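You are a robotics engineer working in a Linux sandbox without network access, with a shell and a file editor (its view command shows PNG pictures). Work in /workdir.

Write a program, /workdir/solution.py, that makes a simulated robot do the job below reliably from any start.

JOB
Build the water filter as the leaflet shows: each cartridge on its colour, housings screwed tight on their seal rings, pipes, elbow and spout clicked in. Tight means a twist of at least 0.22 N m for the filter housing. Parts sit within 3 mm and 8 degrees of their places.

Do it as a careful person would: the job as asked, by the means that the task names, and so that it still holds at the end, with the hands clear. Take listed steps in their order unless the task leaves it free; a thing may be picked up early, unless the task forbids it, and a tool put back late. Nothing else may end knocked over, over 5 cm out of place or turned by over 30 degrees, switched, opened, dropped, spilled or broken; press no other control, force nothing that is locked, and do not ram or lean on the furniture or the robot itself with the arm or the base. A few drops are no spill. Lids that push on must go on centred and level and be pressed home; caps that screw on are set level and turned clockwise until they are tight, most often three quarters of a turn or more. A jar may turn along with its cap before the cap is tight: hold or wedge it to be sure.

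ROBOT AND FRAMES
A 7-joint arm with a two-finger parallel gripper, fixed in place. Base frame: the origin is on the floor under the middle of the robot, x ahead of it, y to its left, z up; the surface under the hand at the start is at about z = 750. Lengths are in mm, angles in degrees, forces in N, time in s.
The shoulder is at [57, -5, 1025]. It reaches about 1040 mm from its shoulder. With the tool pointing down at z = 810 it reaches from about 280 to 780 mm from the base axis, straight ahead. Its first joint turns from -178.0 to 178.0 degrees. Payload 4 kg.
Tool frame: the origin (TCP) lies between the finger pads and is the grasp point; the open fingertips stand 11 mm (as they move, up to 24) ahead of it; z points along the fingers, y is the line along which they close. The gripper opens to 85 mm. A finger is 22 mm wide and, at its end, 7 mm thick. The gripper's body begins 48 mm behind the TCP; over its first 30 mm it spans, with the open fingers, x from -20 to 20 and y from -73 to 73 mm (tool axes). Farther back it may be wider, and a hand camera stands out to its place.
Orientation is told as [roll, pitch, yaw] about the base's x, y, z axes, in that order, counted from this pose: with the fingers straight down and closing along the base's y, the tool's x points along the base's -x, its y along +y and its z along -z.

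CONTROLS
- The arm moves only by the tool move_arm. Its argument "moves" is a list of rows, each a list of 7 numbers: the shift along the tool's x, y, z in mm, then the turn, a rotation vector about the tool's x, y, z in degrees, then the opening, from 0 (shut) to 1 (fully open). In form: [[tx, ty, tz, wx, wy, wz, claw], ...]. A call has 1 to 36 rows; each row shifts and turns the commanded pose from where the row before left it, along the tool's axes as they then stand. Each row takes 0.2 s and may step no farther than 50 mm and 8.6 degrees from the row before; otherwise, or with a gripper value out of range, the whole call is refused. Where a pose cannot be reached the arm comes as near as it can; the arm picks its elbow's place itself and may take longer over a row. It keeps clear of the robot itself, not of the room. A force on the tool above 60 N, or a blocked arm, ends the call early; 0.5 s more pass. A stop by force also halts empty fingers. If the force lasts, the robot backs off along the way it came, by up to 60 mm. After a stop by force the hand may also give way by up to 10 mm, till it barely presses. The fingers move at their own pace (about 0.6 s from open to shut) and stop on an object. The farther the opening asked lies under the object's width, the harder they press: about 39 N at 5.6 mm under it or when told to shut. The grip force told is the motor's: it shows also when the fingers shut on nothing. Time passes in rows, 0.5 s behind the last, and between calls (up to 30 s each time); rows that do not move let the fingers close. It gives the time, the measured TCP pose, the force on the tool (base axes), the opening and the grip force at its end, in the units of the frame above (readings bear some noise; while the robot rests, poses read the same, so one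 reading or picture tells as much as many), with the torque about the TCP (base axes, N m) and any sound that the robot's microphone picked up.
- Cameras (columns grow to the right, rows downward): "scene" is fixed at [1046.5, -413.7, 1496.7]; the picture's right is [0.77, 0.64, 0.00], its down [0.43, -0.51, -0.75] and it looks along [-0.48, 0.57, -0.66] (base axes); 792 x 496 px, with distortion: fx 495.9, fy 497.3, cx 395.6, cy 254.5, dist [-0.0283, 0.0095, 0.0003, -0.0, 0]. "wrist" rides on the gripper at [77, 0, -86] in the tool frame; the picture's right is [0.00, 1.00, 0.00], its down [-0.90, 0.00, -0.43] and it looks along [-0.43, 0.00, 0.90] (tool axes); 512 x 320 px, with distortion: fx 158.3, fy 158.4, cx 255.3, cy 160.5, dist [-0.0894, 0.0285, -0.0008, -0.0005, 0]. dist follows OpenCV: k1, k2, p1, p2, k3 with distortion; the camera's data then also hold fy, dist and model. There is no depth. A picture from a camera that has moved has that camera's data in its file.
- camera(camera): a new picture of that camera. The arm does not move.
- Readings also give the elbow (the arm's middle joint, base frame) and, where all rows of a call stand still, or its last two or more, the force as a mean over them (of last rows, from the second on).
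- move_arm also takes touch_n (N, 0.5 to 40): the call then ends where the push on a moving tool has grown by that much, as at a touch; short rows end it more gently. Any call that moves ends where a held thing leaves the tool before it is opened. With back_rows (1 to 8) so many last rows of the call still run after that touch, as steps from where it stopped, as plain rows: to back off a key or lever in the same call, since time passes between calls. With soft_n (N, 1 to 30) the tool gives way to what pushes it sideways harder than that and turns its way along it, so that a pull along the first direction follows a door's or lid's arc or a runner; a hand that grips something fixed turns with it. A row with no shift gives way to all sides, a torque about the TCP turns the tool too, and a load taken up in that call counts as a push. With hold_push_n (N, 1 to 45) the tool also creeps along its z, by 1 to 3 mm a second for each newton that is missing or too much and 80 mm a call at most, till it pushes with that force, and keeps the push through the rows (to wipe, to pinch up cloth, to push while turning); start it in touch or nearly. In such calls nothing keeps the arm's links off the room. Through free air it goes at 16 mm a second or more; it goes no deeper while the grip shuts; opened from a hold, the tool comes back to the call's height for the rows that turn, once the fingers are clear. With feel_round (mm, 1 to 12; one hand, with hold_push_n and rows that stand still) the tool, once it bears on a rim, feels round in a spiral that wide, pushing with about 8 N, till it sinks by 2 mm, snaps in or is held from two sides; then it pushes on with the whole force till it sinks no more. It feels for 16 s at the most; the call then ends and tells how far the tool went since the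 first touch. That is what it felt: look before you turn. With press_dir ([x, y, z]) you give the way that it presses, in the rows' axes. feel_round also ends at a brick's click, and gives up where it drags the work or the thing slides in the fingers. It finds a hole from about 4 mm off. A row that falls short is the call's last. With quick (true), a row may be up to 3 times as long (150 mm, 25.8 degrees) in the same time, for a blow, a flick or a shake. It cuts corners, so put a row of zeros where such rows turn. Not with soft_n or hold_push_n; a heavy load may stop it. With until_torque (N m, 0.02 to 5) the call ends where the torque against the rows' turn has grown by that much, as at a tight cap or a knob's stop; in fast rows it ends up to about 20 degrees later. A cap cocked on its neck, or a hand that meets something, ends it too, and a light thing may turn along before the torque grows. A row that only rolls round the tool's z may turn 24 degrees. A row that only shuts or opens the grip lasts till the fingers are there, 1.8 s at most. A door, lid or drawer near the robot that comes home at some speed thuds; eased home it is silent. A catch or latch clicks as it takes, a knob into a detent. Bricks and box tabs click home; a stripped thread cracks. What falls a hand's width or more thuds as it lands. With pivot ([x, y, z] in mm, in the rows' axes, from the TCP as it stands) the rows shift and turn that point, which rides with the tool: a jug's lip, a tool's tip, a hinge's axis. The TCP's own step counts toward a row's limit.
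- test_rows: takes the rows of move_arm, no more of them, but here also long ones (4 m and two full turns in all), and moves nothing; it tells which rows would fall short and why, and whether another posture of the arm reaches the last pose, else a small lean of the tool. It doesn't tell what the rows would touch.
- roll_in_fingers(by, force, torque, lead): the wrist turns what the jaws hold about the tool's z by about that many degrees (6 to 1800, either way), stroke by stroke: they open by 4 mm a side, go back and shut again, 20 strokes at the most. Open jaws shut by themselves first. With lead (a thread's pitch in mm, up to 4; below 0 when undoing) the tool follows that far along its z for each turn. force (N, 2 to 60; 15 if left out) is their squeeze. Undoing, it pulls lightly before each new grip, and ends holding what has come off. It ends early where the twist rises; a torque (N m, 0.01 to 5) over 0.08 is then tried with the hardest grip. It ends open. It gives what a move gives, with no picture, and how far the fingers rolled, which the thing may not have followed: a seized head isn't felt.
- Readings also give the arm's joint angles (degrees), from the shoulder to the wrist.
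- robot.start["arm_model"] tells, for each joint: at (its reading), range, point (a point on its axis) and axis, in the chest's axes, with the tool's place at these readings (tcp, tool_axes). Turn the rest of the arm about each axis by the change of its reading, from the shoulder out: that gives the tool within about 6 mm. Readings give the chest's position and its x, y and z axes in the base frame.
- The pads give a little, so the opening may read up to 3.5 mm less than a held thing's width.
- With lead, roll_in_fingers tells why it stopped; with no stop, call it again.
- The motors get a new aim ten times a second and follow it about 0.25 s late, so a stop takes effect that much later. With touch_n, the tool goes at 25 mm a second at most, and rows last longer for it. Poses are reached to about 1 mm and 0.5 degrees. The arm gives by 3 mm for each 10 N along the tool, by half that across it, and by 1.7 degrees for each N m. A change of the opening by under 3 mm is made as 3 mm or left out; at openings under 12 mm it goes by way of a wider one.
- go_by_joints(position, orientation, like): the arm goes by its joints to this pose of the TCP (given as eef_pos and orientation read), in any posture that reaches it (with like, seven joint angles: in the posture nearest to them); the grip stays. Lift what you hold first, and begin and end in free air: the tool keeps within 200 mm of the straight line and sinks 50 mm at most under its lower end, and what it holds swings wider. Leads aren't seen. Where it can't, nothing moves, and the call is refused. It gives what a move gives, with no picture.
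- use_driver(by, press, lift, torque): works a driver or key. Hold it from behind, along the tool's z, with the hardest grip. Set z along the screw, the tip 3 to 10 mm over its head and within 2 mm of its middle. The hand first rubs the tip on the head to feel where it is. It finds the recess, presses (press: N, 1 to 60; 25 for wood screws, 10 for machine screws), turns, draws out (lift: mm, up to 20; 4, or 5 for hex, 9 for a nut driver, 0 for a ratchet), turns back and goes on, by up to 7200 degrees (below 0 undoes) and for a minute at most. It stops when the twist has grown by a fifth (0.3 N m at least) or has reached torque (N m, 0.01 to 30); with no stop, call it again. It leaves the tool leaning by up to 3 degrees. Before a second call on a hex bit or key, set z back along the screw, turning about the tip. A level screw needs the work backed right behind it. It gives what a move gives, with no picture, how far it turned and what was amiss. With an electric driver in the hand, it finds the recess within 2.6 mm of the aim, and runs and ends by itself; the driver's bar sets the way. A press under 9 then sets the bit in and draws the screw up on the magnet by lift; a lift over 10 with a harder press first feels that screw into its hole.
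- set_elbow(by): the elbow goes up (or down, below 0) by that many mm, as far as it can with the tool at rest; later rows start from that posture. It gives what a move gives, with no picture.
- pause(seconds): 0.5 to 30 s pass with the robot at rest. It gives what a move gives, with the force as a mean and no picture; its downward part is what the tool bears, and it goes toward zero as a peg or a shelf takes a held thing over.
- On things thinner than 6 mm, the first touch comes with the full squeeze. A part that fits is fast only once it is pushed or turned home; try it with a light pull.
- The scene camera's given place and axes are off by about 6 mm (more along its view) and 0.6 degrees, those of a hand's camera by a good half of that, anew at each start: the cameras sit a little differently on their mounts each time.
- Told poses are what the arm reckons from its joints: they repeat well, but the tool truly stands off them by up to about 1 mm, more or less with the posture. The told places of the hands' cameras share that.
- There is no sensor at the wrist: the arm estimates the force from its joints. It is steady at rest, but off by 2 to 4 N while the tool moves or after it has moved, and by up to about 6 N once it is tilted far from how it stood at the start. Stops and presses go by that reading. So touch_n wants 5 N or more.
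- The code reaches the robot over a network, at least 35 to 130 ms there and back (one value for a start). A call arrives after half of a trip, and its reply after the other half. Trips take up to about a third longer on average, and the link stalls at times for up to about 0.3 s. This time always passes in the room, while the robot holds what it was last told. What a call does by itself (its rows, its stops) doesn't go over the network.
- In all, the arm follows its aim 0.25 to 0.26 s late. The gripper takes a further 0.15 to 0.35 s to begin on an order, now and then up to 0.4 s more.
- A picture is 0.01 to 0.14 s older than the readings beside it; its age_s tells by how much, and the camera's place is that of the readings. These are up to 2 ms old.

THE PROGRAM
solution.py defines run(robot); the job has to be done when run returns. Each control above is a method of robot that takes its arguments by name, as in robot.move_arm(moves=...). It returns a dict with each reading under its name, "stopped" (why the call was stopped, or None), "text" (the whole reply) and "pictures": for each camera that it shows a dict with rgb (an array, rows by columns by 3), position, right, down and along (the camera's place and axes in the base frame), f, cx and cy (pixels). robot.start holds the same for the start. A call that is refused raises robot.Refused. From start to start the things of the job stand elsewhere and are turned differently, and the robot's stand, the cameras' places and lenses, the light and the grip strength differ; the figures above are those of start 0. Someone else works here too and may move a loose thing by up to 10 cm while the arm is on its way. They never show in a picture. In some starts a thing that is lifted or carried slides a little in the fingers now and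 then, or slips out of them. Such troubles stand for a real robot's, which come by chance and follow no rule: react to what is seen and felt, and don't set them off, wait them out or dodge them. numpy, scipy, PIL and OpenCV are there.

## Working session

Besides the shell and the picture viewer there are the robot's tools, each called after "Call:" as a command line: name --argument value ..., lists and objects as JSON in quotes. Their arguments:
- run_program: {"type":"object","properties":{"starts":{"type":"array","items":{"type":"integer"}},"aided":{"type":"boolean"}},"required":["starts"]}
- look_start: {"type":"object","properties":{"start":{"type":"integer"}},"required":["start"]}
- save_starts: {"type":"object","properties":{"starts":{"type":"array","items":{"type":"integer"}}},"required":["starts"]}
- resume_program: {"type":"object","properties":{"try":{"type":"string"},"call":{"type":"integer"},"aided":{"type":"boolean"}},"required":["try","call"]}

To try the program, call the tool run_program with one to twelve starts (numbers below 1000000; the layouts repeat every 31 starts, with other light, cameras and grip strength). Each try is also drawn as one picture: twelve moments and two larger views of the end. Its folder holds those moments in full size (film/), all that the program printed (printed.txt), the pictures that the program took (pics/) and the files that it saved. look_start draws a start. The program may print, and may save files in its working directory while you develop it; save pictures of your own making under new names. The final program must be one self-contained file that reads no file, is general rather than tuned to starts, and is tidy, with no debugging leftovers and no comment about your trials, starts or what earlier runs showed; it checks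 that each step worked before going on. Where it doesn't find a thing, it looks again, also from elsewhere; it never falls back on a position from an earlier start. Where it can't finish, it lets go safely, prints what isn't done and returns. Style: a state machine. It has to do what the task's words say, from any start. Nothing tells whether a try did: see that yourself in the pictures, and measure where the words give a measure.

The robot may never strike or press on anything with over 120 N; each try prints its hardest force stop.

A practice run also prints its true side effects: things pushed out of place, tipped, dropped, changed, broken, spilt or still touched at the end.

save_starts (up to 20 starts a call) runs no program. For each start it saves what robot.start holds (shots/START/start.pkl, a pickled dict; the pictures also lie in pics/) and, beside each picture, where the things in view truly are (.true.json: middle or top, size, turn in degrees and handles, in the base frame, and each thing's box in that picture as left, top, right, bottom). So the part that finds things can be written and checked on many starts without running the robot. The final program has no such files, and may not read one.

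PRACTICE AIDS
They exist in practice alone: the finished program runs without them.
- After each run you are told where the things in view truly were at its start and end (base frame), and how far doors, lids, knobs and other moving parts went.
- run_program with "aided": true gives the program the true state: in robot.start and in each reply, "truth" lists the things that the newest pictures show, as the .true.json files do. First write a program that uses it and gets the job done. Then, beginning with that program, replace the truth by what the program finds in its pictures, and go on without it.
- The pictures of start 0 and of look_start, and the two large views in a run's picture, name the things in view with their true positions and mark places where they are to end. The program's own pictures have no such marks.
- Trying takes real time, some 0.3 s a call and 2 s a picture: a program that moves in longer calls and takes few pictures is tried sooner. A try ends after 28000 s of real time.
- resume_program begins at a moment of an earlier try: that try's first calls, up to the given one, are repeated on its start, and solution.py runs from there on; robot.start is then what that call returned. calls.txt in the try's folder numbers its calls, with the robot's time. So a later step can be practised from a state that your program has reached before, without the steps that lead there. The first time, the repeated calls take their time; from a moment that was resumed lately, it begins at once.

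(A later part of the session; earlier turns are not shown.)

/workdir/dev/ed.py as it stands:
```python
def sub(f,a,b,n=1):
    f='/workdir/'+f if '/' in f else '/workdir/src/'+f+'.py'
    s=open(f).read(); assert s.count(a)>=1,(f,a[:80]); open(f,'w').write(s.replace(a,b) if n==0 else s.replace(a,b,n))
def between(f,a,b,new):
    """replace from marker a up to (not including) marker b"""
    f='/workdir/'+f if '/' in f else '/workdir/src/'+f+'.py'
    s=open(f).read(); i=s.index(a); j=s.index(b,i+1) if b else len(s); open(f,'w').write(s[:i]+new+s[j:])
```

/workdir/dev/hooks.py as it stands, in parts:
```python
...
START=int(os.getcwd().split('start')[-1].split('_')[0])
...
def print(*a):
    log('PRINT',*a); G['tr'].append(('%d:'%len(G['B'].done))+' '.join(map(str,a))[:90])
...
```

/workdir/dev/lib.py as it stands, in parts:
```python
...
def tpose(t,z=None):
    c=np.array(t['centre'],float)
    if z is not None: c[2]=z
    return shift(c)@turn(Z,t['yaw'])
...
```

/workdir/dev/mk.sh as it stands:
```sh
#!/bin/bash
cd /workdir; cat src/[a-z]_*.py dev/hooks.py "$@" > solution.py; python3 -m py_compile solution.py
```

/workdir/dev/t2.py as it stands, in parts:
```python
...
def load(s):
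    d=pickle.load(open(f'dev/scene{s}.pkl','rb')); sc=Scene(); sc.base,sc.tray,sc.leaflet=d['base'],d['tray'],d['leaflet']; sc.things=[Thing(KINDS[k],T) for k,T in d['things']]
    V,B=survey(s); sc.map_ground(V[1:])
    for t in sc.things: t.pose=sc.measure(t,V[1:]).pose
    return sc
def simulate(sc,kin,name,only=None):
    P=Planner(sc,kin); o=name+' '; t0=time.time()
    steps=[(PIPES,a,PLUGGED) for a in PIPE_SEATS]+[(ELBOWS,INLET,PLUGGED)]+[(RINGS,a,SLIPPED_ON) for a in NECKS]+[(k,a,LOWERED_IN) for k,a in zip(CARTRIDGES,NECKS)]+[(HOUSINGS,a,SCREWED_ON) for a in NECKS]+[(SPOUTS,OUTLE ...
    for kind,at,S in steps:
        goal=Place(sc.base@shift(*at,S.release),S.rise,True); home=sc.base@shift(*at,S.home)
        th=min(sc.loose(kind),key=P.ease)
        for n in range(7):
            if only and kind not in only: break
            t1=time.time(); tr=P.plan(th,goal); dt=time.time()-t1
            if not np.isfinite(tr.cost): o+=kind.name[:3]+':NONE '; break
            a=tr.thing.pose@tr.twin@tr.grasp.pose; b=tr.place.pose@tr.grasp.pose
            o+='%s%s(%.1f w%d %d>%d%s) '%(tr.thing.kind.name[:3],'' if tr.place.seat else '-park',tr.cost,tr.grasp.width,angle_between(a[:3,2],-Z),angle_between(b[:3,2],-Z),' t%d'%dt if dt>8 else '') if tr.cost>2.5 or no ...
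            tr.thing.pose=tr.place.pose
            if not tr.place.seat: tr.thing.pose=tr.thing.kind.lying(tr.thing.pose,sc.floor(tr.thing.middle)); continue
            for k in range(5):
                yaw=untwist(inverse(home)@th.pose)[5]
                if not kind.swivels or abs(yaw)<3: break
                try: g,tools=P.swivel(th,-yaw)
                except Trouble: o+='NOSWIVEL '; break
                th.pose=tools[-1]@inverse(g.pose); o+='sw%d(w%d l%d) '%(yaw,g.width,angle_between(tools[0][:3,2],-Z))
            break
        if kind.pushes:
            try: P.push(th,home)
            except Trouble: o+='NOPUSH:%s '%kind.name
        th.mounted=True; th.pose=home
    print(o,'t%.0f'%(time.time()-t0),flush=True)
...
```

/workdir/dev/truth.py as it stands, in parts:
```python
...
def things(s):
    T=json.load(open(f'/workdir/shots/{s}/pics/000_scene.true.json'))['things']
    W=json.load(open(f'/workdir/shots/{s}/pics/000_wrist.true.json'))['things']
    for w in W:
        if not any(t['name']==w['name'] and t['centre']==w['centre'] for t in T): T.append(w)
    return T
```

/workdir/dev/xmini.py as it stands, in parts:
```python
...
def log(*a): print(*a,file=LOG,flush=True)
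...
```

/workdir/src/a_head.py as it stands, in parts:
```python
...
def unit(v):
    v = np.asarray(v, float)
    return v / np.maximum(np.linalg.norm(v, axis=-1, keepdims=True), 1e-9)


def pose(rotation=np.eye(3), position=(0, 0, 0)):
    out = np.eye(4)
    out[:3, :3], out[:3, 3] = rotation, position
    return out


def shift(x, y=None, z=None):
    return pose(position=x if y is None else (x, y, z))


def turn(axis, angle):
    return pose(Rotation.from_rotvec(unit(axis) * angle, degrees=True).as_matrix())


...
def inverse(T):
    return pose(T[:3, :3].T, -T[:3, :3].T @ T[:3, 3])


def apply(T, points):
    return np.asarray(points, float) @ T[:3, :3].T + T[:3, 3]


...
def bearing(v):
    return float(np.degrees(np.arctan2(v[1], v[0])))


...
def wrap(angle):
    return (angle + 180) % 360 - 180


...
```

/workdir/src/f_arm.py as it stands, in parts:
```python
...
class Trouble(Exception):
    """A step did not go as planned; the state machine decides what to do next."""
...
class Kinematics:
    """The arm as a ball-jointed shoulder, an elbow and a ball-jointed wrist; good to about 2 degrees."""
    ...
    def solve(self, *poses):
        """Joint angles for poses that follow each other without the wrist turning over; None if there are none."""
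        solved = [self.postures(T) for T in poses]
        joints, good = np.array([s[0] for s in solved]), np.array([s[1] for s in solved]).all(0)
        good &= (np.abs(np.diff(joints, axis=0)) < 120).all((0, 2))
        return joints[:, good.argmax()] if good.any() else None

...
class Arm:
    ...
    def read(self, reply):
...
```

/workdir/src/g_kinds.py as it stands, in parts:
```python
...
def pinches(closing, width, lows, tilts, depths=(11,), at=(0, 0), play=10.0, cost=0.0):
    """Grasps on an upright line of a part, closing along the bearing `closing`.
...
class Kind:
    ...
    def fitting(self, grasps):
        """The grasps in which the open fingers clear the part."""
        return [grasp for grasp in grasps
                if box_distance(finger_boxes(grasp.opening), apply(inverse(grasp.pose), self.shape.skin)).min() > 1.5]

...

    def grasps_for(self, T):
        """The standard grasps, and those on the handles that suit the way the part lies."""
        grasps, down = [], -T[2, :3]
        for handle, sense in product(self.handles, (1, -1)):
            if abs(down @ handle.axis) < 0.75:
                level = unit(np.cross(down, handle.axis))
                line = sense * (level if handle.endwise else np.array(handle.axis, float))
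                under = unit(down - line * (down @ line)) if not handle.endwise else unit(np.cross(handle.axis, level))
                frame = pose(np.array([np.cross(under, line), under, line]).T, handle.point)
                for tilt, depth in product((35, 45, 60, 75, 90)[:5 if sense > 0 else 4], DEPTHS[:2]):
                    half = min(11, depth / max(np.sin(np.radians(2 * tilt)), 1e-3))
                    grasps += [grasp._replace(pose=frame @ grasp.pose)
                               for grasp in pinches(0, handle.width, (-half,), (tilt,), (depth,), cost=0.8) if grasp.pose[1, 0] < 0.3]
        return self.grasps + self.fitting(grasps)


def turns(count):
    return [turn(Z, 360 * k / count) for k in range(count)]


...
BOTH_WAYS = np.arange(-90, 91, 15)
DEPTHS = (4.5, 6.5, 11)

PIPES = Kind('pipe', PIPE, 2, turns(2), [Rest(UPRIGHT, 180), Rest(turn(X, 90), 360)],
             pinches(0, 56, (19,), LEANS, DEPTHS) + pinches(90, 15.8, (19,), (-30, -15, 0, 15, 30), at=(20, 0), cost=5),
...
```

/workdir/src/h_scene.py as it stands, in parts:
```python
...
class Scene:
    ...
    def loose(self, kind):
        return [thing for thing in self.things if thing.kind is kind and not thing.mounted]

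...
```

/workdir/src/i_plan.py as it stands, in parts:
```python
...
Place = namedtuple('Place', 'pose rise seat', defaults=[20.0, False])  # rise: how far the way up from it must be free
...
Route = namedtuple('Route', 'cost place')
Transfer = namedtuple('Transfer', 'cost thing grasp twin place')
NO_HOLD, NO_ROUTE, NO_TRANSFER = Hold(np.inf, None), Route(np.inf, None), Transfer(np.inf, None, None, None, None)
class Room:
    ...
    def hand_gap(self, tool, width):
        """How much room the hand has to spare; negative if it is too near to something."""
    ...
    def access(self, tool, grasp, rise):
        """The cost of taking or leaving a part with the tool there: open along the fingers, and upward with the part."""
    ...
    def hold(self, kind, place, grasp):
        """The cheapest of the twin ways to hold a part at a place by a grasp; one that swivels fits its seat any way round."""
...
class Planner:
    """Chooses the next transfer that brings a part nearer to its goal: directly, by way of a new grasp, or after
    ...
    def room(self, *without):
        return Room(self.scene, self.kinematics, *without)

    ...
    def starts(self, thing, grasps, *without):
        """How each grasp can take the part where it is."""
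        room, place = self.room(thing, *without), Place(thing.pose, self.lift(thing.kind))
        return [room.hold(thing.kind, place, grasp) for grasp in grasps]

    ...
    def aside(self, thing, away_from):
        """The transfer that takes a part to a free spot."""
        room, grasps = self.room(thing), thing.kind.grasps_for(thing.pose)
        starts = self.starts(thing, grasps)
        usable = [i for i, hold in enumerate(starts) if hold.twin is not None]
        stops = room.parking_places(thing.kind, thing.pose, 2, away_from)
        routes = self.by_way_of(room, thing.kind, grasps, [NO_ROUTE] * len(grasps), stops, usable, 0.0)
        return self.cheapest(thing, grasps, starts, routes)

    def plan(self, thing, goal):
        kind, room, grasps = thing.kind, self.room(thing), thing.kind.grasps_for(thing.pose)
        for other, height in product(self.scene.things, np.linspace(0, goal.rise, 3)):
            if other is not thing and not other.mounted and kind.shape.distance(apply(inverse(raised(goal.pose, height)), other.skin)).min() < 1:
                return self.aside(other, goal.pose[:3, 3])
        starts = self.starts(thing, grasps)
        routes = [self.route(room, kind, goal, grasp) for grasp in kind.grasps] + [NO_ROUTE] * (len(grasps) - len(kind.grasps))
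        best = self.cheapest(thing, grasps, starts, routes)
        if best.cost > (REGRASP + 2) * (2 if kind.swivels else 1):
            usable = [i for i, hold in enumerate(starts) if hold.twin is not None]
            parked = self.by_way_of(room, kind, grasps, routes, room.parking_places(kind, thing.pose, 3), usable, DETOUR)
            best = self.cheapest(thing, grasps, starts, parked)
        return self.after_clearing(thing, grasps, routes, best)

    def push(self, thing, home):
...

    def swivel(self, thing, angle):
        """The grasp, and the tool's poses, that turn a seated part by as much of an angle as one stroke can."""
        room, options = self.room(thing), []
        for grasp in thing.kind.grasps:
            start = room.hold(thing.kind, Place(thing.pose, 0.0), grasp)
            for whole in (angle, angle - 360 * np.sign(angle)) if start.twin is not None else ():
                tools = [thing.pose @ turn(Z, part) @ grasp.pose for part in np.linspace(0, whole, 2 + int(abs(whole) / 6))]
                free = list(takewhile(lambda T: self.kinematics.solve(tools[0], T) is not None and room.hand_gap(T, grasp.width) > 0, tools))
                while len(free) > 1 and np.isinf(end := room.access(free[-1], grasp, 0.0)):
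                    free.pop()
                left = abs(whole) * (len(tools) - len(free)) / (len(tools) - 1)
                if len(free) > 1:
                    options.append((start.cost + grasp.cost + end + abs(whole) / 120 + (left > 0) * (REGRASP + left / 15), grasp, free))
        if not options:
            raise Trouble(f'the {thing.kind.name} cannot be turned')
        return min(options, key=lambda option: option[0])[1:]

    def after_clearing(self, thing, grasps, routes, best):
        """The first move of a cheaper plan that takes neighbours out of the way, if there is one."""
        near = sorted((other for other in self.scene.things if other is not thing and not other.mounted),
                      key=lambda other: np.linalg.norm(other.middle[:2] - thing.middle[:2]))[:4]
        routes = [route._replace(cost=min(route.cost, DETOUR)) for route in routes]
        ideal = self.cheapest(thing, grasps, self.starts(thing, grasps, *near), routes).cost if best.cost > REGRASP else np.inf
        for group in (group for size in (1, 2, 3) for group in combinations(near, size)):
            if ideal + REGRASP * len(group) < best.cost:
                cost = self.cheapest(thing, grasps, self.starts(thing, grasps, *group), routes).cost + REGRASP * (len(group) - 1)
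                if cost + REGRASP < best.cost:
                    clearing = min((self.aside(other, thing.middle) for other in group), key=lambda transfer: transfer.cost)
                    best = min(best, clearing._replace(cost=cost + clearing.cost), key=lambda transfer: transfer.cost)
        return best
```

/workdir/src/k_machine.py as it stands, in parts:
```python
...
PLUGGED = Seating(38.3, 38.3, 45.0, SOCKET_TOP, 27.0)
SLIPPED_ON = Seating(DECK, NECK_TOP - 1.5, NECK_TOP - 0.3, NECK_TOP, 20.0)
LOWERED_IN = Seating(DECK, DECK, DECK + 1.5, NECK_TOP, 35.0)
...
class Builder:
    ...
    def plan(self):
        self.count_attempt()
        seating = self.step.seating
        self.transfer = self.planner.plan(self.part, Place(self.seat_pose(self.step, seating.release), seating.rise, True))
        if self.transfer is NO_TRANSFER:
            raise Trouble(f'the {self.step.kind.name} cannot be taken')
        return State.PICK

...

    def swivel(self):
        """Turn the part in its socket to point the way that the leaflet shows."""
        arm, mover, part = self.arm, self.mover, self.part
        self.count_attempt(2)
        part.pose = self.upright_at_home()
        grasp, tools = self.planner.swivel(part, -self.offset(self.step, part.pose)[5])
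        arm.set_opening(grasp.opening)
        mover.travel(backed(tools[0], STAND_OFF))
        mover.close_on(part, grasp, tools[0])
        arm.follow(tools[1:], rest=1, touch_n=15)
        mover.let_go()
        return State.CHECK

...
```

```bash
cd /workdir; kill -- -$(cat /tmp/bash_jobs.1000/75855c09d967/pid); pkill -f t2.py; cat /tmp/a.txt | cut -c1-300; cat > /tmp/d.py <<'EOF'
__name__='x'
exec(open('/workdir/dev/t2.py').read())
sc=load(20); kin=Kinematics(pickle.load(open('shots/20/start.pkl','rb'))); P=Planner(sc,kin)
k=CARTRIDGES[0]; th=sc.loose(k)[0]; room=P.room(th); goal=Place(sc.base@shift(*NECKS[0],36),35.,True)
print(len(k.grasps),[round(room.hold(k,goal,g).cost,1) for g in k.grasps]); print(LOWERED_IN,SCREWED_ON)
print([round(h.cost,1) for h in P.starts(th,k.grasps)])
EOF
python3 /tmp/d.py; sed -n '/def hold(self/,/return best/p' src/i_plan.py
```

```text
L1 elb-park(11.0 w15 10>10) elb(5.0 w36 60>30) hou-park(19.4 w33 0>0) hou-park(19.6 w33 9>9) car-park(19.4 w38 0>0) car-park(19.4 w38 0>0) car-park(19.4 w38 0>0) car-park(19.4 w38 0>0) car-park(19.4 w38 0>0) car-park(19.5 w38 0>0) car-park(19.5 w38 0>0) car-park(19.5 w38 0>0) car-park(19.5 w38 0>0) 
L3 pip-park(8.3 w37 15>3) pip(3.6 w56 45>44) elb(10.4 w36 36>59) sw-165(w15 l15) sw-11(w15 l0) min-park(19.4 w38 0>0 t8) sed-park(19.4 w38 0>0 t8) car-park(19.4 w38 0>0 t8) hou-park(19.5 w33 10>9 t8) hou-park(19.4 w33 0>0 t9) hou-park(19.4 w33 0>0 t9) hou-park(19.4 w33 0>0 t9) hou-park(20.0 w33 20>1
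18 [np.float64(0.0), np.float64(0.0), np.float64(0.1), np.float64(0.1), np.float64(0.5), np.float64(0.5), np.float64(1.4), np.float64(1.0), np.float64(2.2), np.float64(1.8), inf, inf, inf, inf, inf, inf, inf, inf]
Seating(home=36.0, release=36.0, entered=37.5, rim=53.0, rise=35.0) Seating(home=40.5, release=49.6, entered=51.0, rim=53.0, rise=98.0)
[np.float64(0.0), np.float64(0.0), np.float64(0.1), np.float64(0.1), np.float64(0.8), np.float64(0.4), np.float64(1.5), np.float64(1.0), np.float64(2.3), np.float64(1.8), inf, inf, inf, inf, inf, inf, inf, inf]
    def hold(self, kind, place, grasp):
        """The cheapest of the twin ways to hold a part at a place by a grasp; one that swivels fits its seat any way round."""
        options, twins = [], [(twin, 0.0) for twin in kind.twins]
        if place.seat and kind.swivels:
            twins += [(turn(Z, yaw), REGRASP + abs(yaw) / 120) for yaw in range(-165, 181, 15) if yaw]
        for twin, extra in twins:
            tool = place.pose @ twin @ grasp.pose
            stretch = self.kinematics.stretch(np.array([tool, raised(tool, place.rise)])).max()
            lean = angle_between(tool[:3, 2], -Z)
            joints = self.kinematics.solve(tool) if lean < 70 and stretch < self.kinematics.span else None
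            if joints is not None:
                strain = ramp(stretch, self.kinematics.span - 25, self.kinematics.span) + abs(joints[0, 2]) / 60
                options.append(Hold(extra + (lean / 45) ** 2 + 0.7 * (joints[0, 6] / 160) ** 2 + strain, twin))
        best = NO_HOLD
        for cost, twin in sorted(options, key=lambda option: option.cost):
            if cost < best.cost:
                cost += self.access(place.pose @ twin @ grasp.pose, grasp, place.rise)
                best = Hold(cost, twin) if cost < best.cost else best
        return best
```

```bash
cd /workdir; sed -i 's/SLIPPED_ON = Seating(DECK, NECK_TOP - 1.5, NECK_TOP - 0.3/SLIPPED_ON = Seating(DECK, NECK_TOP, NECK_TOP - 0.7/' src/k_machine.py
(timeout 500 python3 dev/t2.py 1 3 5 6 14 > /tmp/a.txt 2>&1 &) ; timeout 500 python3 dev/t2.py 16 20 22 24 26; sleep 30; cat /tmp/a.txt
```

```text
L16 pip(6.0 w15 15>15) elb-park(13.4 w15 6>6) elb(7.9 w36 44>44) sw-89(w36 l14) spo:NONE  t29
L20 elb-park(14.6 w36 15>15) elb(7.7 w36 60>30) sw-29(w15 l0) spo(8.2 w18 33>59) sw89(w10 l0)  t36
L22 elb-park(13.3 w36 7>0) elb(7.8 w36 45>44) sw-89(w15 l0) spo-park(14.3 w12 39>39) spo(6.9 w10 29>59) sw29(w10 l14)  t41
L24 elb-park(13.8 w15 20>20) elb(7.9 w36 45>44) sw-89(w15 l0) spo-park(15.5 w12 40>40) spo(6.9 w10 29>59) sw29(w10 l0)  t42
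L26 min-park(4.4 w38 0>0) pip(1.4 w56 30>30) elb-park(10.5 w37 15>12) elb(4.6 w36 59>30) spo-park(12.5 w12 1>1 t13) spo(7.0 w10 29>59) sw29(w10 l0)  t52
L1 elb-park(11.0 w15 10>10) elb(5.0 w36 60>30) spo-park(15.6 w12 33>30) spo(8.0 w10 29>60) sw-135(w10 l15) sw-111(w10 l30) sw-105(w10 l30) sw141(w10 l30) sw106(w10 l30)  t39
L3 pip-park(8.3 w37 15>3) pip(3.6 w56 45>44) elb(10.4 w36 36>59) sw-165(w15 l15) sw-11(w15 l0) spo(7.3 w10 33>59) sw29(w10 l0)  t44
L5 pip-park(9.0 w56 0>0) pip(4.0 w56 59>30) elb-park(9.6 w37 15>10) elb(4.4 w36 59>30)  t38
L6 elb(10.0 w36 53>44) sw-165(w36 l14) sw-17(w15 l0) spo-park(10.4 w12 14>15 t10) spo(4.4 w10 59>30)  t42
L14 pip(7.1 w56 28>59) elb(9.2 w36 51>44) sw149(w36 l14) spo(6.3 w10 28>59) sw29(w10 l0)  t30
```

```bash
cd /workdir; cat > /tmp/d.py <<'EOF'
__name__='x'
exec(open('/workdir/dev/t2.py').read())
for s in range(31):
    T=things(s); t=[t for t in T if t['name']=='filter spout'][0]; b=[t for t in T if t['name']=='filter base'][0]; B=tpose(b,755); c=np.array(t['centre'])
    print(s,'spout r%d z%d'%(np.hypot(*c[:2]),c[2]),'rel yaw %d'%wrap(t['yaw']-bearing(c)),'| IN %d OUT %d'%tuple(np.hypot(*apply(B,(*a,0))[:2]) for a in(INLET,OUTLET)),'necks',[int(np.hypot(*apply(B,(*a,0))[:2])) for a in NECKS],'hous',sorted(int(np.hypot(*t['centre'][:2])) for t in T if t['name']=='filter housing'))
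sc=load(16); th=sc.loose(SPOUTS)[0]; print(th.pose,th.middle,bearing(th.middle),bearing(th.pose[:3,2]),bearing(-th.pose[:3,1]),apply(inverse(sc.tray),th.middle))
EOF
python3 /tmp/d.py
```

```text
0 spout r920 z761 rel yaw -124 | IN 629 OUT 719 necks [700, 723, 754] hous [718, 762, 877]
1 spout r887 z763 rel yaw -10 | IN 831 OUT 769 necks [754, 728, 711] hous [678, 796, 961]
2 spout r752 z769 rel yaw 1 | IN 515 OUT 595 necks [583, 602, 631] hous [614, 671, 672]
3 spout r856 z763 rel yaw -13 | IN 585 OUT 714 necks [661, 695, 738] hous [758, 814, 835]
4 spout r595 z766 rel yaw -50 | IN 581 OUT 681 necks [653, 678, 713] hous [698, 809, 814]
5 spout r751 z828 rel yaw -55 | IN 535 OUT 585 necks [599, 608, 628] hous [518, 588, 737]
6 spout r809 z767 rel yaw -151 | IN 574 OUT 655 necks [643, 662, 692] hous [694, 713, 797]
7 spout r682 z767 rel yaw -137 | IN 621 OUT 678 necks [687, 699, 721] hous [613, 732, 821]
8 spout r622 z766 rel yaw -139 | IN 630 OUT 724 necks [702, 726, 758] hous [700, 771, 831]
9 spout r901 z762 rel yaw 92 | IN 592 OUT 710 necks [667, 698, 737] hous [740, 746, 827]
10 spout r855 z765 rel yaw -158 | IN 532 OUT 640 necks [605, 632, 669] hous [576, 732, 751]
11 spout r626 z764 rel yaw -152 | IN 570 OUT 631 necks [636, 649, 673] hous [586, 664, 782]
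12 spout r858 z764 rel yaw -54 | IN 569 OUT 636 necks [636, 651, 676] hous [540, 716, 729]
13 spout r539 z761 rel yaw -15 | IN 572 OUT 612 necks [635, 641, 658] hous [577, 593, 697]
14 spout r857 z764 rel yaw -97 | IN 621 OUT 678 necks [687, 699, 721] hous [617, 707, 807]
15 spout r534 z767 rel yaw -144 | IN 570 OUT 631 necks [636, 649, 673] hous [667, 693, 903]
16 spout r902 z763 rel yaw -106 | IN 630 OUT 724 necks [702, 726, 758] hous [712, 736, 806]
17 spout r904 z762 rel yaw -90 | IN 592 OUT 710 necks [667, 698, 737] hous [734, 780, 827]
18 spout r750 z766 rel yaw -51 | IN 514 OUT 565 necks [577, 586, 607] hous [498, 605, 696]
19 spout r860 z763 rel yaw -162 | IN 524 OUT 612 necks [594, 614, 646] hous [568, 658, 691]
20 spout r705 z763 rel yaw -115 | IN 566 OUT 621 necks [632, 642, 664] hous [580, 620, 914]
21 spout r870 z762 rel yaw 76 | IN 621 OUT 678 necks [687, 699, 721] hous [646, 757, 807]
22 spout r954 z767 rel yaw -155 | IN 673 OUT 744 necks [742, 759, 785] hous [701, 762, 862]
23 spout r752 z763 rel yaw 8 | IN 570 OUT 631 necks [636, 649, 673] hous [588, 593, 743]
24 spout r973 z765 rel yaw 116 | IN 634 OUT 736 necks [707, 734, 768] hous [692, 749, 873]
25 spout r763 z764 rel yaw -68 | IN 524 OUT 612 necks [594, 614, 646] hous [601, 698, 710]
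26 spout r759 z769 rel yaw 118 | IN 522 OUT 566 necks [584, 591, 610] hous [547, 581, 681]
27 spout r734 z763 rel yaw -103 | IN 563 OUT 605 necks [626, 633, 651] hous [544, 585, 680]
28 spout r914 z758 rel yaw 111 | IN 621 OUT 678 necks [687, 699, 721] hous [593, 748, 758]
29 spout r607 z766 rel yaw -43 | IN 524 OUT 612 necks [594, 614, 646] hous [585, 678, 698]
30 spout r560 z766 rel yaw -144 | IN 526 OUT 630 necks [599, 624, 660] hous [605, 682, 795]
[[  0.09  -0.97   0.22 862.09]
 [ -0.08   0.21   0.97   9.45]
 [ -0.99  -0.11  -0.06 767.13]
 [  0.     0.     0.     1.  ]] [899.85  74.36 765.31] 4.723869659780818 77.53775039045897 -12.084853093325092 [345.98  84.36  10.61]
```

View /workdir/shots/16/pics/000_scene.png

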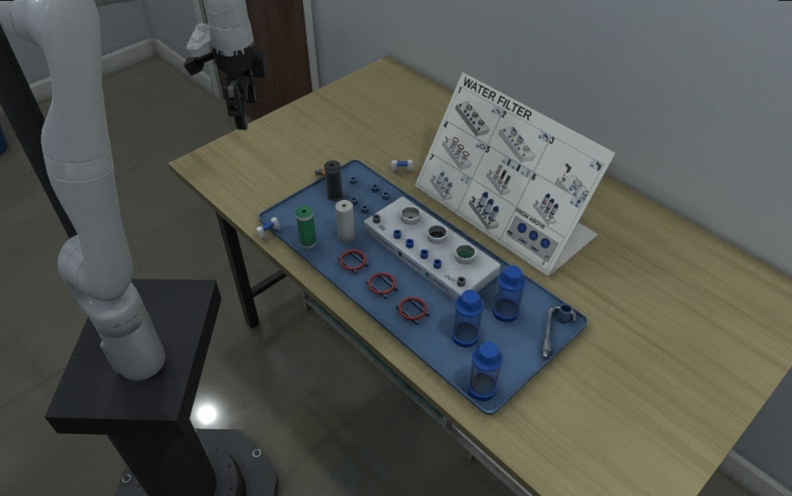

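```bash
cd /workdir; python3 - <<'EOF'
import sys; sys.path.insert(0,'/workdir/dev')
from ed import *
between('g_kinds','    def grasps_for(','def turns(','''    def grasps_for(self, T, skews=(0,)):
        """The standard grasps, and those on the handles that suit the way the part lies, skewed about the handles' axes."""
        grasps, down = [], -T[2, :3]
        for handle, sense, skew in product(self.handles, (1, -1), skews):
            if abs(down @ handle.axis) < 0.75 and not (skew and handle.endwise):
                level = unit(np.cross(down, handle.axis))
                line = sense * (level if handle.endwise else np.array(handle.axis, float))
                under = unit(down - line * (down @ line)) if not handle.endwise else unit(np.cross(handle.axis, level))
                frame = pose(np.array([np.cross(under, line), under, line]).T, handle.point) @ turn(Z, skew)
                for tilt, depth in product((35, 45, 60, 75, 90)[:5 if sense > 0 else 4], (3.5, 6.5) if skew else DEPTHS[:2]):
                    half = min(11, depth / max(np.sin(np.radians(2 * tilt)), 1e-3))
                    pinched = pinches(0, handle.width, (-half,), (tilt,), (depth,), play=8 if skew else 10, cost=0.8 + abs(skew) / 20)
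                    grasps += [grasp._replace(pose=frame @ grasp.pose) for grasp in pinched if grasp.pose[1, 0] < 0.3]
        return self.grasps + self.fitting(grasps)


''')
sub('g_kinds',"DEPTHS = (4.5, 6.5, 11)\n","DEPTHS = (4.5, 6.5, 11)\nPLAIN, SKEWED = (0,), (0, 7, -7, 14, -14, 25, -25)\n")
sub('g_kinds',"def grasps_for(self, T, skews=(0,))","def grasps_for(self, T, skews)")
sub('i_plan',"room, grasps = self.room(thing), thing.kind.grasps_for(thing.pose)\n        starts","room, grasps = self.room(thing), thing.kind.grasps_for(thing.pose, PLAIN)\n        starts")
sub('i_plan',"""    def plan(self, thing, goal):
        kind, room, grasps = thing.kind, self.room(thing), thing.kind.grasps_for(thing.pose)
""","""    def plan(self, thing, goal, skews=PLAIN):
        kind, room, grasps = thing.kind, self.room(thing), thing.kind.grasps_for(thing.pose, skews)
""")
sub('i_plan',"        return self.after_clearing(thing, grasps, routes, best)\n","""        best = self.after_clearing(thing, grasps, routes, best)
        return self.plan(thing, goal, SKEWED) if best is NO_TRANSFER and skews is PLAIN else best
""")
between('i_plan','    def swivel(','    def after_clearing','''    def swivel(self, thing, angle):
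        """The grasp, and the tool's poses, that turn a seated part by as much of an angle as one stroke can."""
        room, best = self.room(thing), Stroke(np.inf, None, None)
        for grasp, whole in product(thing.kind.grasps_for(thing.pose, SKEWED), (angle, angle - 360 * np.sign(angle))):
            cost = grasp.cost + abs(whole) / 120
            if cost < best.cost:
                cost += room.hold(thing.kind, Place(thing.pose, 0.0), grasp).cost
            if cost < best.cost:
                tools = [thing.pose @ turn(Z, part) @ grasp.pose for part in np.linspace(0, whole, 2 + int(abs(whole) / 6))]
                free = list(takewhile(lambda T: self.kinematics.solve(tools[0], T) is not None and room.hand_gap(T, grasp.width) > 0, tools))
                while len(free) > 1 and np.isinf(room.access(free[-1], grasp, 0.0)):
                    free.pop()
                left = abs(whole) * (len(tools) - len(free)) / (len(tools) - 1)
                cost += (left > 0) * (REGRASP + left / 15)
                best = Stroke(cost, grasp, free) if len(free) > 1 and cost < best.cost else best
        if best.grasp is None:
            raise Trouble(f'the {thing.kind.name} cannot be turned')
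        return best

''')
sub('i_plan',"Transfer = namedtuple(","Stroke = namedtuple('Stroke', 'cost grasp tools')\nTransfer = namedtuple(")
sub('k_machine',"grasp, tools = self.planner.swivel(","_, grasp, tools = self.planner.swivel(")
sub('dev/t2.py',"try: g,tools=P.swivel(th,-yaw)","try: t1=time.time(); _,g,tools=P.swivel(th,-yaw); o+='t%d:'%(time.time()-t1)")
EOF
(timeout 500 python3 dev/t2.py 1 > /tmp/a.txt 2>&1 &) ; timeout 500 python3 dev/t2.py 16; sleep 15; cat /tmp/a.txt
```

```text
L16 pip(6.0 w15 15>15) elb-park(13.4 w15 6>6) elb(7.9 w36 44>44) t0:sw-89(w15 l0) spo-park(15.7 w18 17>16 t10) spo(7.0 w10 44>44) t1:sw29(w10 l0)  t36
L1 elb-park(11.0 w15 10>10) elb(5.0 w36 60>30) spo-park(15.6 w12 33>30) spo(8.0 w10 29>60) t10:sw-135(w12 l28) t0:sw-23(w10 l15)  t40
```

```bash
cd /workdir
cat > dev/v1.py <<'EOF'
def hook(s):
    if len(s.steps)==13 and not s.done:
        s.steps=[s.steps[i] for i in {0:(0,3,6,9),22:(5,8,11),6:(2,12),16:(12,2)}[START]]
G['hook']=hook
EOF
dev/mk.sh dev/v1.py
```

```text
(no output)
```

Call:
run_program --starts '[0,22,6,16]'

```text
start 0: the program ran to its end; ended at 2296 s after 1542 calls; force stops 0; side effects: none; picture: runs/014_start0/film.png
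truly, at the start (base frame, mm): filter base middle [637.0, 296.0, 781.0], turned -46.0 degrees; seal ring middle [465.0, 260.0, 766.0], turned -46.0 degrees; sediment cartridge middle [415.0, 374.0, 805.0], turned 34.0 degrees; seal ring middle [531.0, 193.0, 766.0], turned -46.0 degrees; carbon cartridge middle [383.0, 532.0, 805.0], turned -155.0 degrees; seal ring middle [598.0, 125.0, 766.0], turned -46.0 degrees; mineral cartridge middle [295.0, 381.0, 805.0], turned 29.0 degrees; filter housing middle [865.0, 148.0, 818.0], turned 127.0 degrees; filter housing middle [756.0, 102.0, 818.0], turned 76.0 degrees; filter housing middle [718.0, -25.0, 818.0], turned -10.0 degrees; link pipe middle [536.0, 577.0, 769.0], turned -122.0 degrees; link pipe middle [426.0, 306.0, 773.0], turned -122.0 degrees; inlet elbow middle [375.0, 466.0, 763.0], turned 71.0 degrees; filter spout middle [919.0, 46.0, 761.0], turned -122.0 degrees; filter kit tray middle [594.0, 254.0, 770.0], turned -46.0 degrees
truly, at the end (base frame, mm): filter base middle [639.0, 298.0, 781.0], turned -46.0 degrees; seal ring middle [467.0, 263.0, 766.0], turned -50.0 degrees; sediment cartridge middle [416.0, 375.0, 805.0], turned 34.0 degrees; seal ring middle [544.0, 197.0, 766.0], turned -50.0 degrees; carbon cartridge middle [384.0, 533.0, 805.0], turned -155.0 degrees; seal ring middle [601.0, 126.0, 766.0], turned -45.0 degrees; mineral cartridge middle [296.0, 381.0, 805.0], turned 29.0 degrees; filter housing middle [866.0, 148.0, 818.0], turned 127.0 degrees; filter housing middle [757.0, 102.0, 818.0], turned 76.0 degrees; filter housing middle [719.0, -24.0, 818.0], turned -10.0 degrees; link pipe middle [537.0, 577.0, 769.0], turned -121.0 degrees; link pipe middle [579.0,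 299.0, 812.0], turned -46.0 degrees; inlet elbow middle [376.0, 466.0, 763.0], turned 71.0 degrees; filter spout middle [920.0, 46.0, 761.0], turned -122.0 degrees; filter kit tray middle [595.0, 255.0, 770.0], turned -46.0 degrees; filter leaflet middle [821.0, 488.0, 883.0], turned -39.0 degrees
done 1 t=2296 real=2436 1:SEAT: the seal ring does not go into its seat | 1:SEAT: the seal ring does not go into its seat | 1:SEAT: the seal ring does not go into its seat | 1:SEAT: the seal ring does not go into its seat | 1:SEAT: the seal ring does not go into its seat | 1:SEAT: the seal ring does not go into its seat | 1:SEAT: the seal ring does not go into its seat | 1:SEAT: the seal ring does not go into its seat | 1:SEAT: the seal ring does not go into its seat | 1:Not done: seal ring, sediment cartridge, housing

start 22: the program ran to its end; ended at 2414 s after 1514 calls; force stops 0; side effects: none; picture: runs/014_start22/film.png
truly, at the start (base frame, mm): filter base middle [639.0, 370.0, 781.0], turned -45.0 degrees; seal ring middle [467.0, 332.0, 766.0], turned -45.0 degrees; sediment cartridge middle [438.0, 581.0, 805.0], turned -86.0 degrees; seal ring middle [534.0, 265.0, 766.0], turned -45.0 degrees; carbon cartridge middle [407.0, 512.0, 805.0], turned -176.0 degrees; seal ring middle [601.0, 198.0, 766.0], turned -45.0 degrees; mineral cartridge middle [267.0, 480.0, 805.0], turned 169.0 degrees; filter housing middle [839.0, 202.0, 818.0], turned -163.0 degrees; filter housing middle [700.0, 51.0, 818.0], turned -9.0 degrees; filter housing middle [747.0, 151.0, 818.0], turned -118.0 degrees; link pipe middle [547.0, 551.0, 773.0], turned 70.0 degrees; link pipe middle [456.0, 463.0, 773.0], turned 89.0 degrees; inlet elbow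 middle [296.0, 376.0, 758.0], turned -57.0 degrees; filter spout middle [924.0, 241.0, 767.0], turned -141.0 degrees
truly, at the end (base frame, mm): filter base middle [644.0, 371.0, 781.0], turned -44.0 degrees; seal ring middle [471.0, 331.0, 766.0], turned -46.0 degrees; sediment cartridge middle [439.0, 581.0, 805.0], turned -86.0 degrees; seal ring middle [537.0, 265.0, 766.0], turned -45.0 degrees; carbon cartridge middle [408.0, 512.0, 805.0], turned -176.0 degrees; seal ring middle [720.0, 328.0, 793.0], turned -150.0 degrees; mineral cartridge middle [721.0, 328.0, 841.0], turned 138.0 degrees; filter housing middle [840.0, 203.0, 818.0], turned -163.0 degrees; filter housing middle [720.0, 328.0, 859.0], turned 20.0 degrees; filter housing middle [749.0, 151.0, 818.0], turned -118.0 degrees; link pipe middle [548.0, 551.0, 773.0], turned 70.0 degrees; link pipe middle [457.0, 464.0, 773.0], turned 89.0 degrees; inlet elbow middle [296.0, 376.0, 758.0], turned -57.0 degrees; filter spout middle [926.0, 240.0, 762.0], turned -145.0 degrees; filter kit tray middle [597.0, 328.0, 770.0], turned -45.0 degrees; filter leaflet middle [769.0, 572.0, 883.0], turned -47.0 degrees
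done 3 t=2413 real=2582 0:SEAT: the seal ring does not go into its seat | 0:SEAT: the seal ring does not go into its seat | 0:SEAT: the seal ring does not go into its seat | 0:SEAT: the seal ring does not go into its seat | 0:SEAT: the seal ring does not go into its seat | 0:SEAT: the seal ring does not go into its seat | 0:PRESS: a move ended early: stopped in row 1: the held thing left the tool; the commanded p | 2:SCREW: the fingers did not close on the cap | 3:The water filter is built.

start 6: the program ran to its end; ended at 956 s after 571 calls; force stops 0; side effects: none; picture: runs/014_start6/film.png
truly, at the start (base frame, mm): filter base middle [568.0, 299.0, 781.0], turned -45.0 degrees; seal ring middle [396.0, 262.0, 766.0], turned -45.0 degrees; sediment cartridge middle [376.0, 382.0, 805.0], turned 161.0 degrees; seal ring middle [463.0, 194.0, 766.0], turned -45.0 degrees; carbon cartridge middle [327.0, 468.0, 805.0], turned 122.0 degrees; seal ring middle [530.0, 127.0, 766.0], turned -45.0 degrees; mineral cartridge middle [236.0, 358.0, 805.0], turned -78.0 degrees; filter housing middle [778.0, 177.0, 818.0], turned -164.0 degrees; filter housing middle [703.0, 120.0, 818.0], turned -143.0 degrees; filter housing middle [694.0, -21.0, 818.0], turned 63.0 degrees; link pipe middle [402.0, 493.0, 773.0], turned -142.0 degrees; link pipe middle [276.0, 540.0, 771.0], turned 180.0 degrees; inlet elbow middle [350.0, 584.0, 766.0], turned 55.0 degrees; filter spout middle [790.0, 175.0, 767.0], turned -139.0 degrees; filter kit tray middle [525.0, 257.0, 770.0], turned -45.0 degrees
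truly, at the end (base frame, mm): filter base middle [568.0, 299.0, 781.0], turned -45.0 degrees; seal ring middle [396.0, 262.0, 766.0], turned -45.0 degrees; sediment cartridge middle [376.0, 382.0, 805.0], turned 161.0 degrees; seal ring middle [463.0, 194.0, 766.0], turned -45.0 degrees; carbon cartridge middle [327.0, 468.0, 805.0], turned 122.0 degrees; seal ring middle [530.0, 127.0, 766.0], turned -45.0 degrees; mineral cartridge middle [236.0, 358.0, 805.0], turned -78.0 degrees; filter housing middle [230.0, 675.0, 813.0], turned -100.0 degrees; filter housing middle [703.0, 120.0, 818.0], turned -143.0 degrees; filter housing middle [694.0, -21.0, 818.0], turned 63.0 degrees; link pipe middle [402.0, 493.0, 773.0], turned -142.0 degrees; link pipe middle [276.0, 540.0, 771.0], turned 180.0 degrees; inlet elbow middle [438.0, 370.0, 812.0], turned -46.0 degrees; filter spout middle [581.0, 217.0, 806.0], turned 121.0 degrees; filter kit tray middle [525.0, 257.0, 770.0], turned -45.0 degrees
done 1 t=955 real=847 1:PICK: the fingers closed to 17 mm, not on the spout | 1:CHECK: the spout is not in its seat | 1:LOCATE: a spout is no longer where it was | 1:LOCATE: a spout is no longer where it was | 1:LOCATE: a spout is no longer where it was | 1:LOCATE: a spout is no longer where it was | 1:LOCATE: a spout is no longer where it was | 1:LOCATE: a spout is no longer where it was | 1:LOCATE: a spout is no longer where it was | 1:Not done: spout

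start 16: the program ran to its end; ended at 538 s after 254 calls; force stops 0; side effects: none; picture: runs/014_start16/film.png
truly, at the start (base frame, mm): filter base middle [639.0, 299.0, 781.0], turned -45.0 degrees; seal ring middle [467.0, 262.0, 766.0], turned -45.0 degrees; sediment cartridge middle [445.0, 344.0, 805.0], turned 47.0 degrees; seal ring middle [534.0, 194.0, 766.0], turned -45.0 degrees; carbon cartridge middle [406.0, 485.0, 805.0], turned 131.0 degrees; seal ring middle [601.0, 127.0, 766.0], turned -45.0 degrees; mineral cartridge middle [359.0, 323.0, 805.0], turned 130.0 degrees; filter housing middle [796.0, 132.0, 818.0], turned 165.0 degrees; filter housing middle [735.0, -54.0, 818.0], turned 30.0 degrees; filter housing middle [709.0, 66.0, 818.0], turned -112.0 degrees; link pipe middle [571.0, 588.0, 768.0], turned 3.0 degrees; link pipe middle [264.0, 350.0, 771.0], turned 41.0 degrees; inlet elbow middle [364.0, 569.0, 765.0], turned 93.0 degrees; filter spout middle [899.0, 76.0, 763.0], turned -102.0 degrees
truly, at the end (base frame, mm): filter base middle [639.0, 299.0, 781.0], turned -45.0 degrees; seal ring middle [467.0, 262.0, 766.0], turned -45.0 degrees; sediment cartridge middle [445.0, 344.0, 805.0], turned 47.0 degrees; seal ring middle [534.0, 194.0, 766.0], turned -45.0 degrees; carbon cartridge middle [406.0, 485.0, 805.0], turned 131.0 degrees; seal ring middle [601.0, 127.0, 766.0], turned -45.0 degrees; mineral cartridge middle [359.0, 323.0, 805.0], turned 130.0 degrees; filter housing middle [796.0, 132.0, 818.0], turned 165.0 degrees; filter housing middle [735.0, -54.0, 818.0], turned 30.0 degrees; filter housing middle [709.0, 66.0, 818.0], turned -112.0 degrees; link pipe middle [571.0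, 588.0, 768.0], turned 3.0 degrees; link pipe middle [264.0, 350.0, 771.0], turned 41.0 degrees; inlet elbow middle [364.0, 569.0, 765.0], turned 93.0 degrees; filter spout middle [899.0, 76.0, 763.0], turned -102.0 degrees; filter kit tray middle [596.0, 257.0, 770.0], turned -45.0 degrees
done 0 t=538 real=451 0:PLAN: the spout has been tried too often | 0:Not done: spout, elbow
```

```bash
cd /workdir; cat > dev/lg.sh <<'EOF'
#!/bin/bash
# lg.sh run pattern nth count : log from the nth match of pattern
awk -v p="$2" -v n="${3:-1}" '$0~p{c++} c>=n' /workdir/runs/$1/log.txt | head -${4:-40} | sed -e 's/stopped in row/STOP/' -e "s/{'touch_n': \([0-9]*\)}/t\1/" -e 's/   *\. / /' -e 's/; the commanded pose.*//' -e 's/the force on the tool changed by as much as was asked/touch/' | cut -c1-${5:-150}
EOF
chmod +x dev/lg.sh; dev/lg.sh 014_start0 "SEAT 0" 1 36 | grep -v view; dev/lg.sh 014_start0 "SEAT 1" 1 32 | grep -v view
```

```text
71|124 SEAT 0 pipe real 114
72|125 paus 0  p [579.9 301.5 857.6] F [-0.6 -2.8 -0.5] Mz 0.08 w 56.1   
73|125  inhand 0.85/131   [-1.3 0.3 0.4 -0.3 -2.5 -0.0]
73|125  base 0.83/231 [0.39, -0.56, 0.39, 0.07, 0.07, 0.0]
74|126 move 3 t9 p [581.3 300.3 849.8] F [0.2 -2.7 1.1] Mz -0.08 w 56.1   
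75|127 paus 0  p [581.3 300.4 849.9] F [0.2 -2.7 1.1] Mz -0.07 w 56.1   
76|127  inhand 0.85/129   [-1.0 0.2 0.1 -0.4 -1.2 -0.0]
76|127  base 0.87/216 [0.08, 0.03, -0.13, 0.01, 0.01, -0.02]
77|128 move 2 t9 p [581.2 300.5 845.0] F [0.4 -2.1 0.8] Mz -0.04 w 56.1   
78|129 paus 0  p [581.3 300.5 845.1] F [0.4 -2.2 0.8] Mz -0.04 w 56.1   
79|130 move 3  p [581.4 300.7 842.4] F [-0.2 -2.1 2.4] Mz 0.04 w 56.1   
80|132 move 3  p [581.4 300.7 842.3] F [-1.3 -2.8 6.3] Mz 0.04 w 56.1   
81|133 move 3  p [581.2 300.6 842.2] F [-1.9 -3.1 10.4] Mz 0.02 w 56.1   
82|136 move 16  p [581.0 300.4 837.3] F [-2.0 -3.3 4.8] Mz 0.20 w 56.1   
83|138 move 3  p [581.0 300.4 837.2] F [-2.7 -3.6 7.7] Mz 0.21 w 56.1   
84|139 move 3  p [581.1 300.2 835.9] F [-1.7 -2.8 10.0] Mz 0.23 w 56.1   
85|140 move 3  p [580.9 300.2 835.4] F [-2.4 -4.0 13.8] Mz 0.27 w 56.1   
86|141 move 3  p [580.8 300.4 831.3] F [-2.5 -4.2 11.7] Mz 0.28 w 56.1  snap 
87|142 move 4  p [580.7 300.4 831.3] F [0.7 -1.1 3.7] Mz 0.17 w 56.1   
88|144 move 1  p [579.6 299.6 828.9] F [0.2 -2.2 1.4] Mz 0.02 w 76.5   
89|145 move 4  p [586.7 306.9 872.5] F [-1.4 -0.3 -0.8] Mz 0.02 w 76.5   
89|145 CHECK 0 pipe real 138
90|146 paus 0  p [586.9 306.9 872.4] F [-1.4 -0.4 -0.5] Mz 0.02 w 76.5   
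92|147 move 2  p [586.9 306.7 916.2] F [-0.5 -1.3 0.1] Mz 0.02 w 76.5   
93|149 move 7  p [575.4 198.5 927.6] F [0.5 0.2 0.6] Mz 0.01 w 76.5   
94|150 paus 0  p [575.3 199.0 927.3] F [0.1 -0.1 0.5] Mz -0.02 w 76.5   
95|150  base 0.91/382 [-0.17, 0.17, 0.15, -0.01, 0.01, 0.01]
95|150  atseat 0.57/178 [-0.3 0.2 0.4 -0.6 0.3 -0.1]
95|150 NEXT_STEP 1 seal ring real 142
95|150 LOCATE 1 seal ring real 144
96|153 move 1  p [575.3 199.0 927.4] F [0.0 -0.3 0.7] Mz 0.03 w 85.2   
97|154 move 3  p [539.2 197.5 916.6] F [0.5 -1.7 0.8] Mz -0.05 w 85.2   
118|184 SEAT 1 seal ring real 167
119|185 paus 0  p [580.9 393.3 851.5] F [0.7 -1.0 0.2] Mz 0.08 w 6.9   
120|185  inhand 0.95/85   [-1.6 -0.8 -0.1 -2.9 -2.9 1.6]
120|185  base 0.96/139 [0.16, -0.35, -0.38, -0.02, -0.03, 0.05]
121|186 move 3 t9 p [580.8 393.5 839.1] F [-0.2 0.9 0.6] Mz 0.12 w 6.9   
122|187 paus 0  p [581.0 393.6 839.5] F [-0.2 0.9 0.6] Mz 0.12 w 6.9   
123|187  inhand 0.95/85   [-1.6 -0.8 -0.2 -2.9 -2.7 1.7]
123|187  base 0.96/124 [-0.03, 0.28, 0.01, -0.02, -0.12, -0.05]
124|188 move 2 t9 p [581.0 394.0 833.0] F [-0.2 0.0 1.1] Mz 0.11 w 6.9   
125|190 paus 0  p [581.0 394.1 833.0] F [-0.0 -0.1 0.9] Mz 0.12 w 6.9   
126|191 move 3  p [581.1 394.2 833.0] F [-1.1 -0.8 4.7] Mz 0.11 w 6.9   
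127|192 move 3  p [581.1 394.2 833.0] F [-2.4 -1.8 8.9] Mz 0.11 w 6.9   
128|196 move 16  p [581.1 394.7 833.2] F [-1.4 -1.7 10.6] Mz -0.03 w 6.9   
129|199 move 16  p [581.4 395.0 833.2] F [-3.6 -3.3 11.1] Mz -0.09 w 6.9   
130|203 move 16  p [581.6 395.0 833.2] F [-1.1 -0.9 9.1] Mz -0.06 w 6.9   
131|204 move 3  p [581.5 394.9 833.3] F [0.3 0.0 5.1] Mz -0.01 w 6.9   
132|205 move 3  p [581.2 394.2 833.1] F [1.1 -0.6 3.0] Mz 0.02 w 6.9   
133|206 move 3  p [581.2 394.1 845.8] F [-0.5 -0.4 0.4] Mz -0.07 w 6.9   
134|208 paus 0  p [581.2 394.2 845.5] F [-0.5 -0.5 0.3] Mz -0.09 w 6.9   
135|208  inhand 0.96/85   [-1.7 -0.8 -0.2 -2.9 -2.9 1.7]
135|208  base 0.95/134 [0.08, -0.11, -0.16, 0.0, -0.02, 0.05]
136|209 move 3 t9 p [581.0 393.9 838.1] F [-2.1 -0.4 1.6] Mz -0.01 w 6.9   
137|210 paus 0  p [581.1 393.9 838.5] F [-2.1 -0.4 1.6] Mz -0.04 w 6.9   
138|210  inhand 0.95/85   [-1.7 -0.8 -0.2 -3.0 -3.1 1.7]
138|210  base 0.96/124 [-0.05, 0.02, 0.08, -0.01, -0.02, -0.03]
139|211 move 2 t9 p [580.8 394.7 833.7] F [-0.5 -0.1 0.3] Mz 0.00 w 6.9   
140|212 paus 0  p [580.8 394.5 833.6] F [-0.5 -0.1 0.3] Mz -0.01 w 6.9   
141|213 move 3  p [581.1 394.7 833.3] F [-1.5 -0.6 4.0] Mz 0.00 w 6.9   
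```

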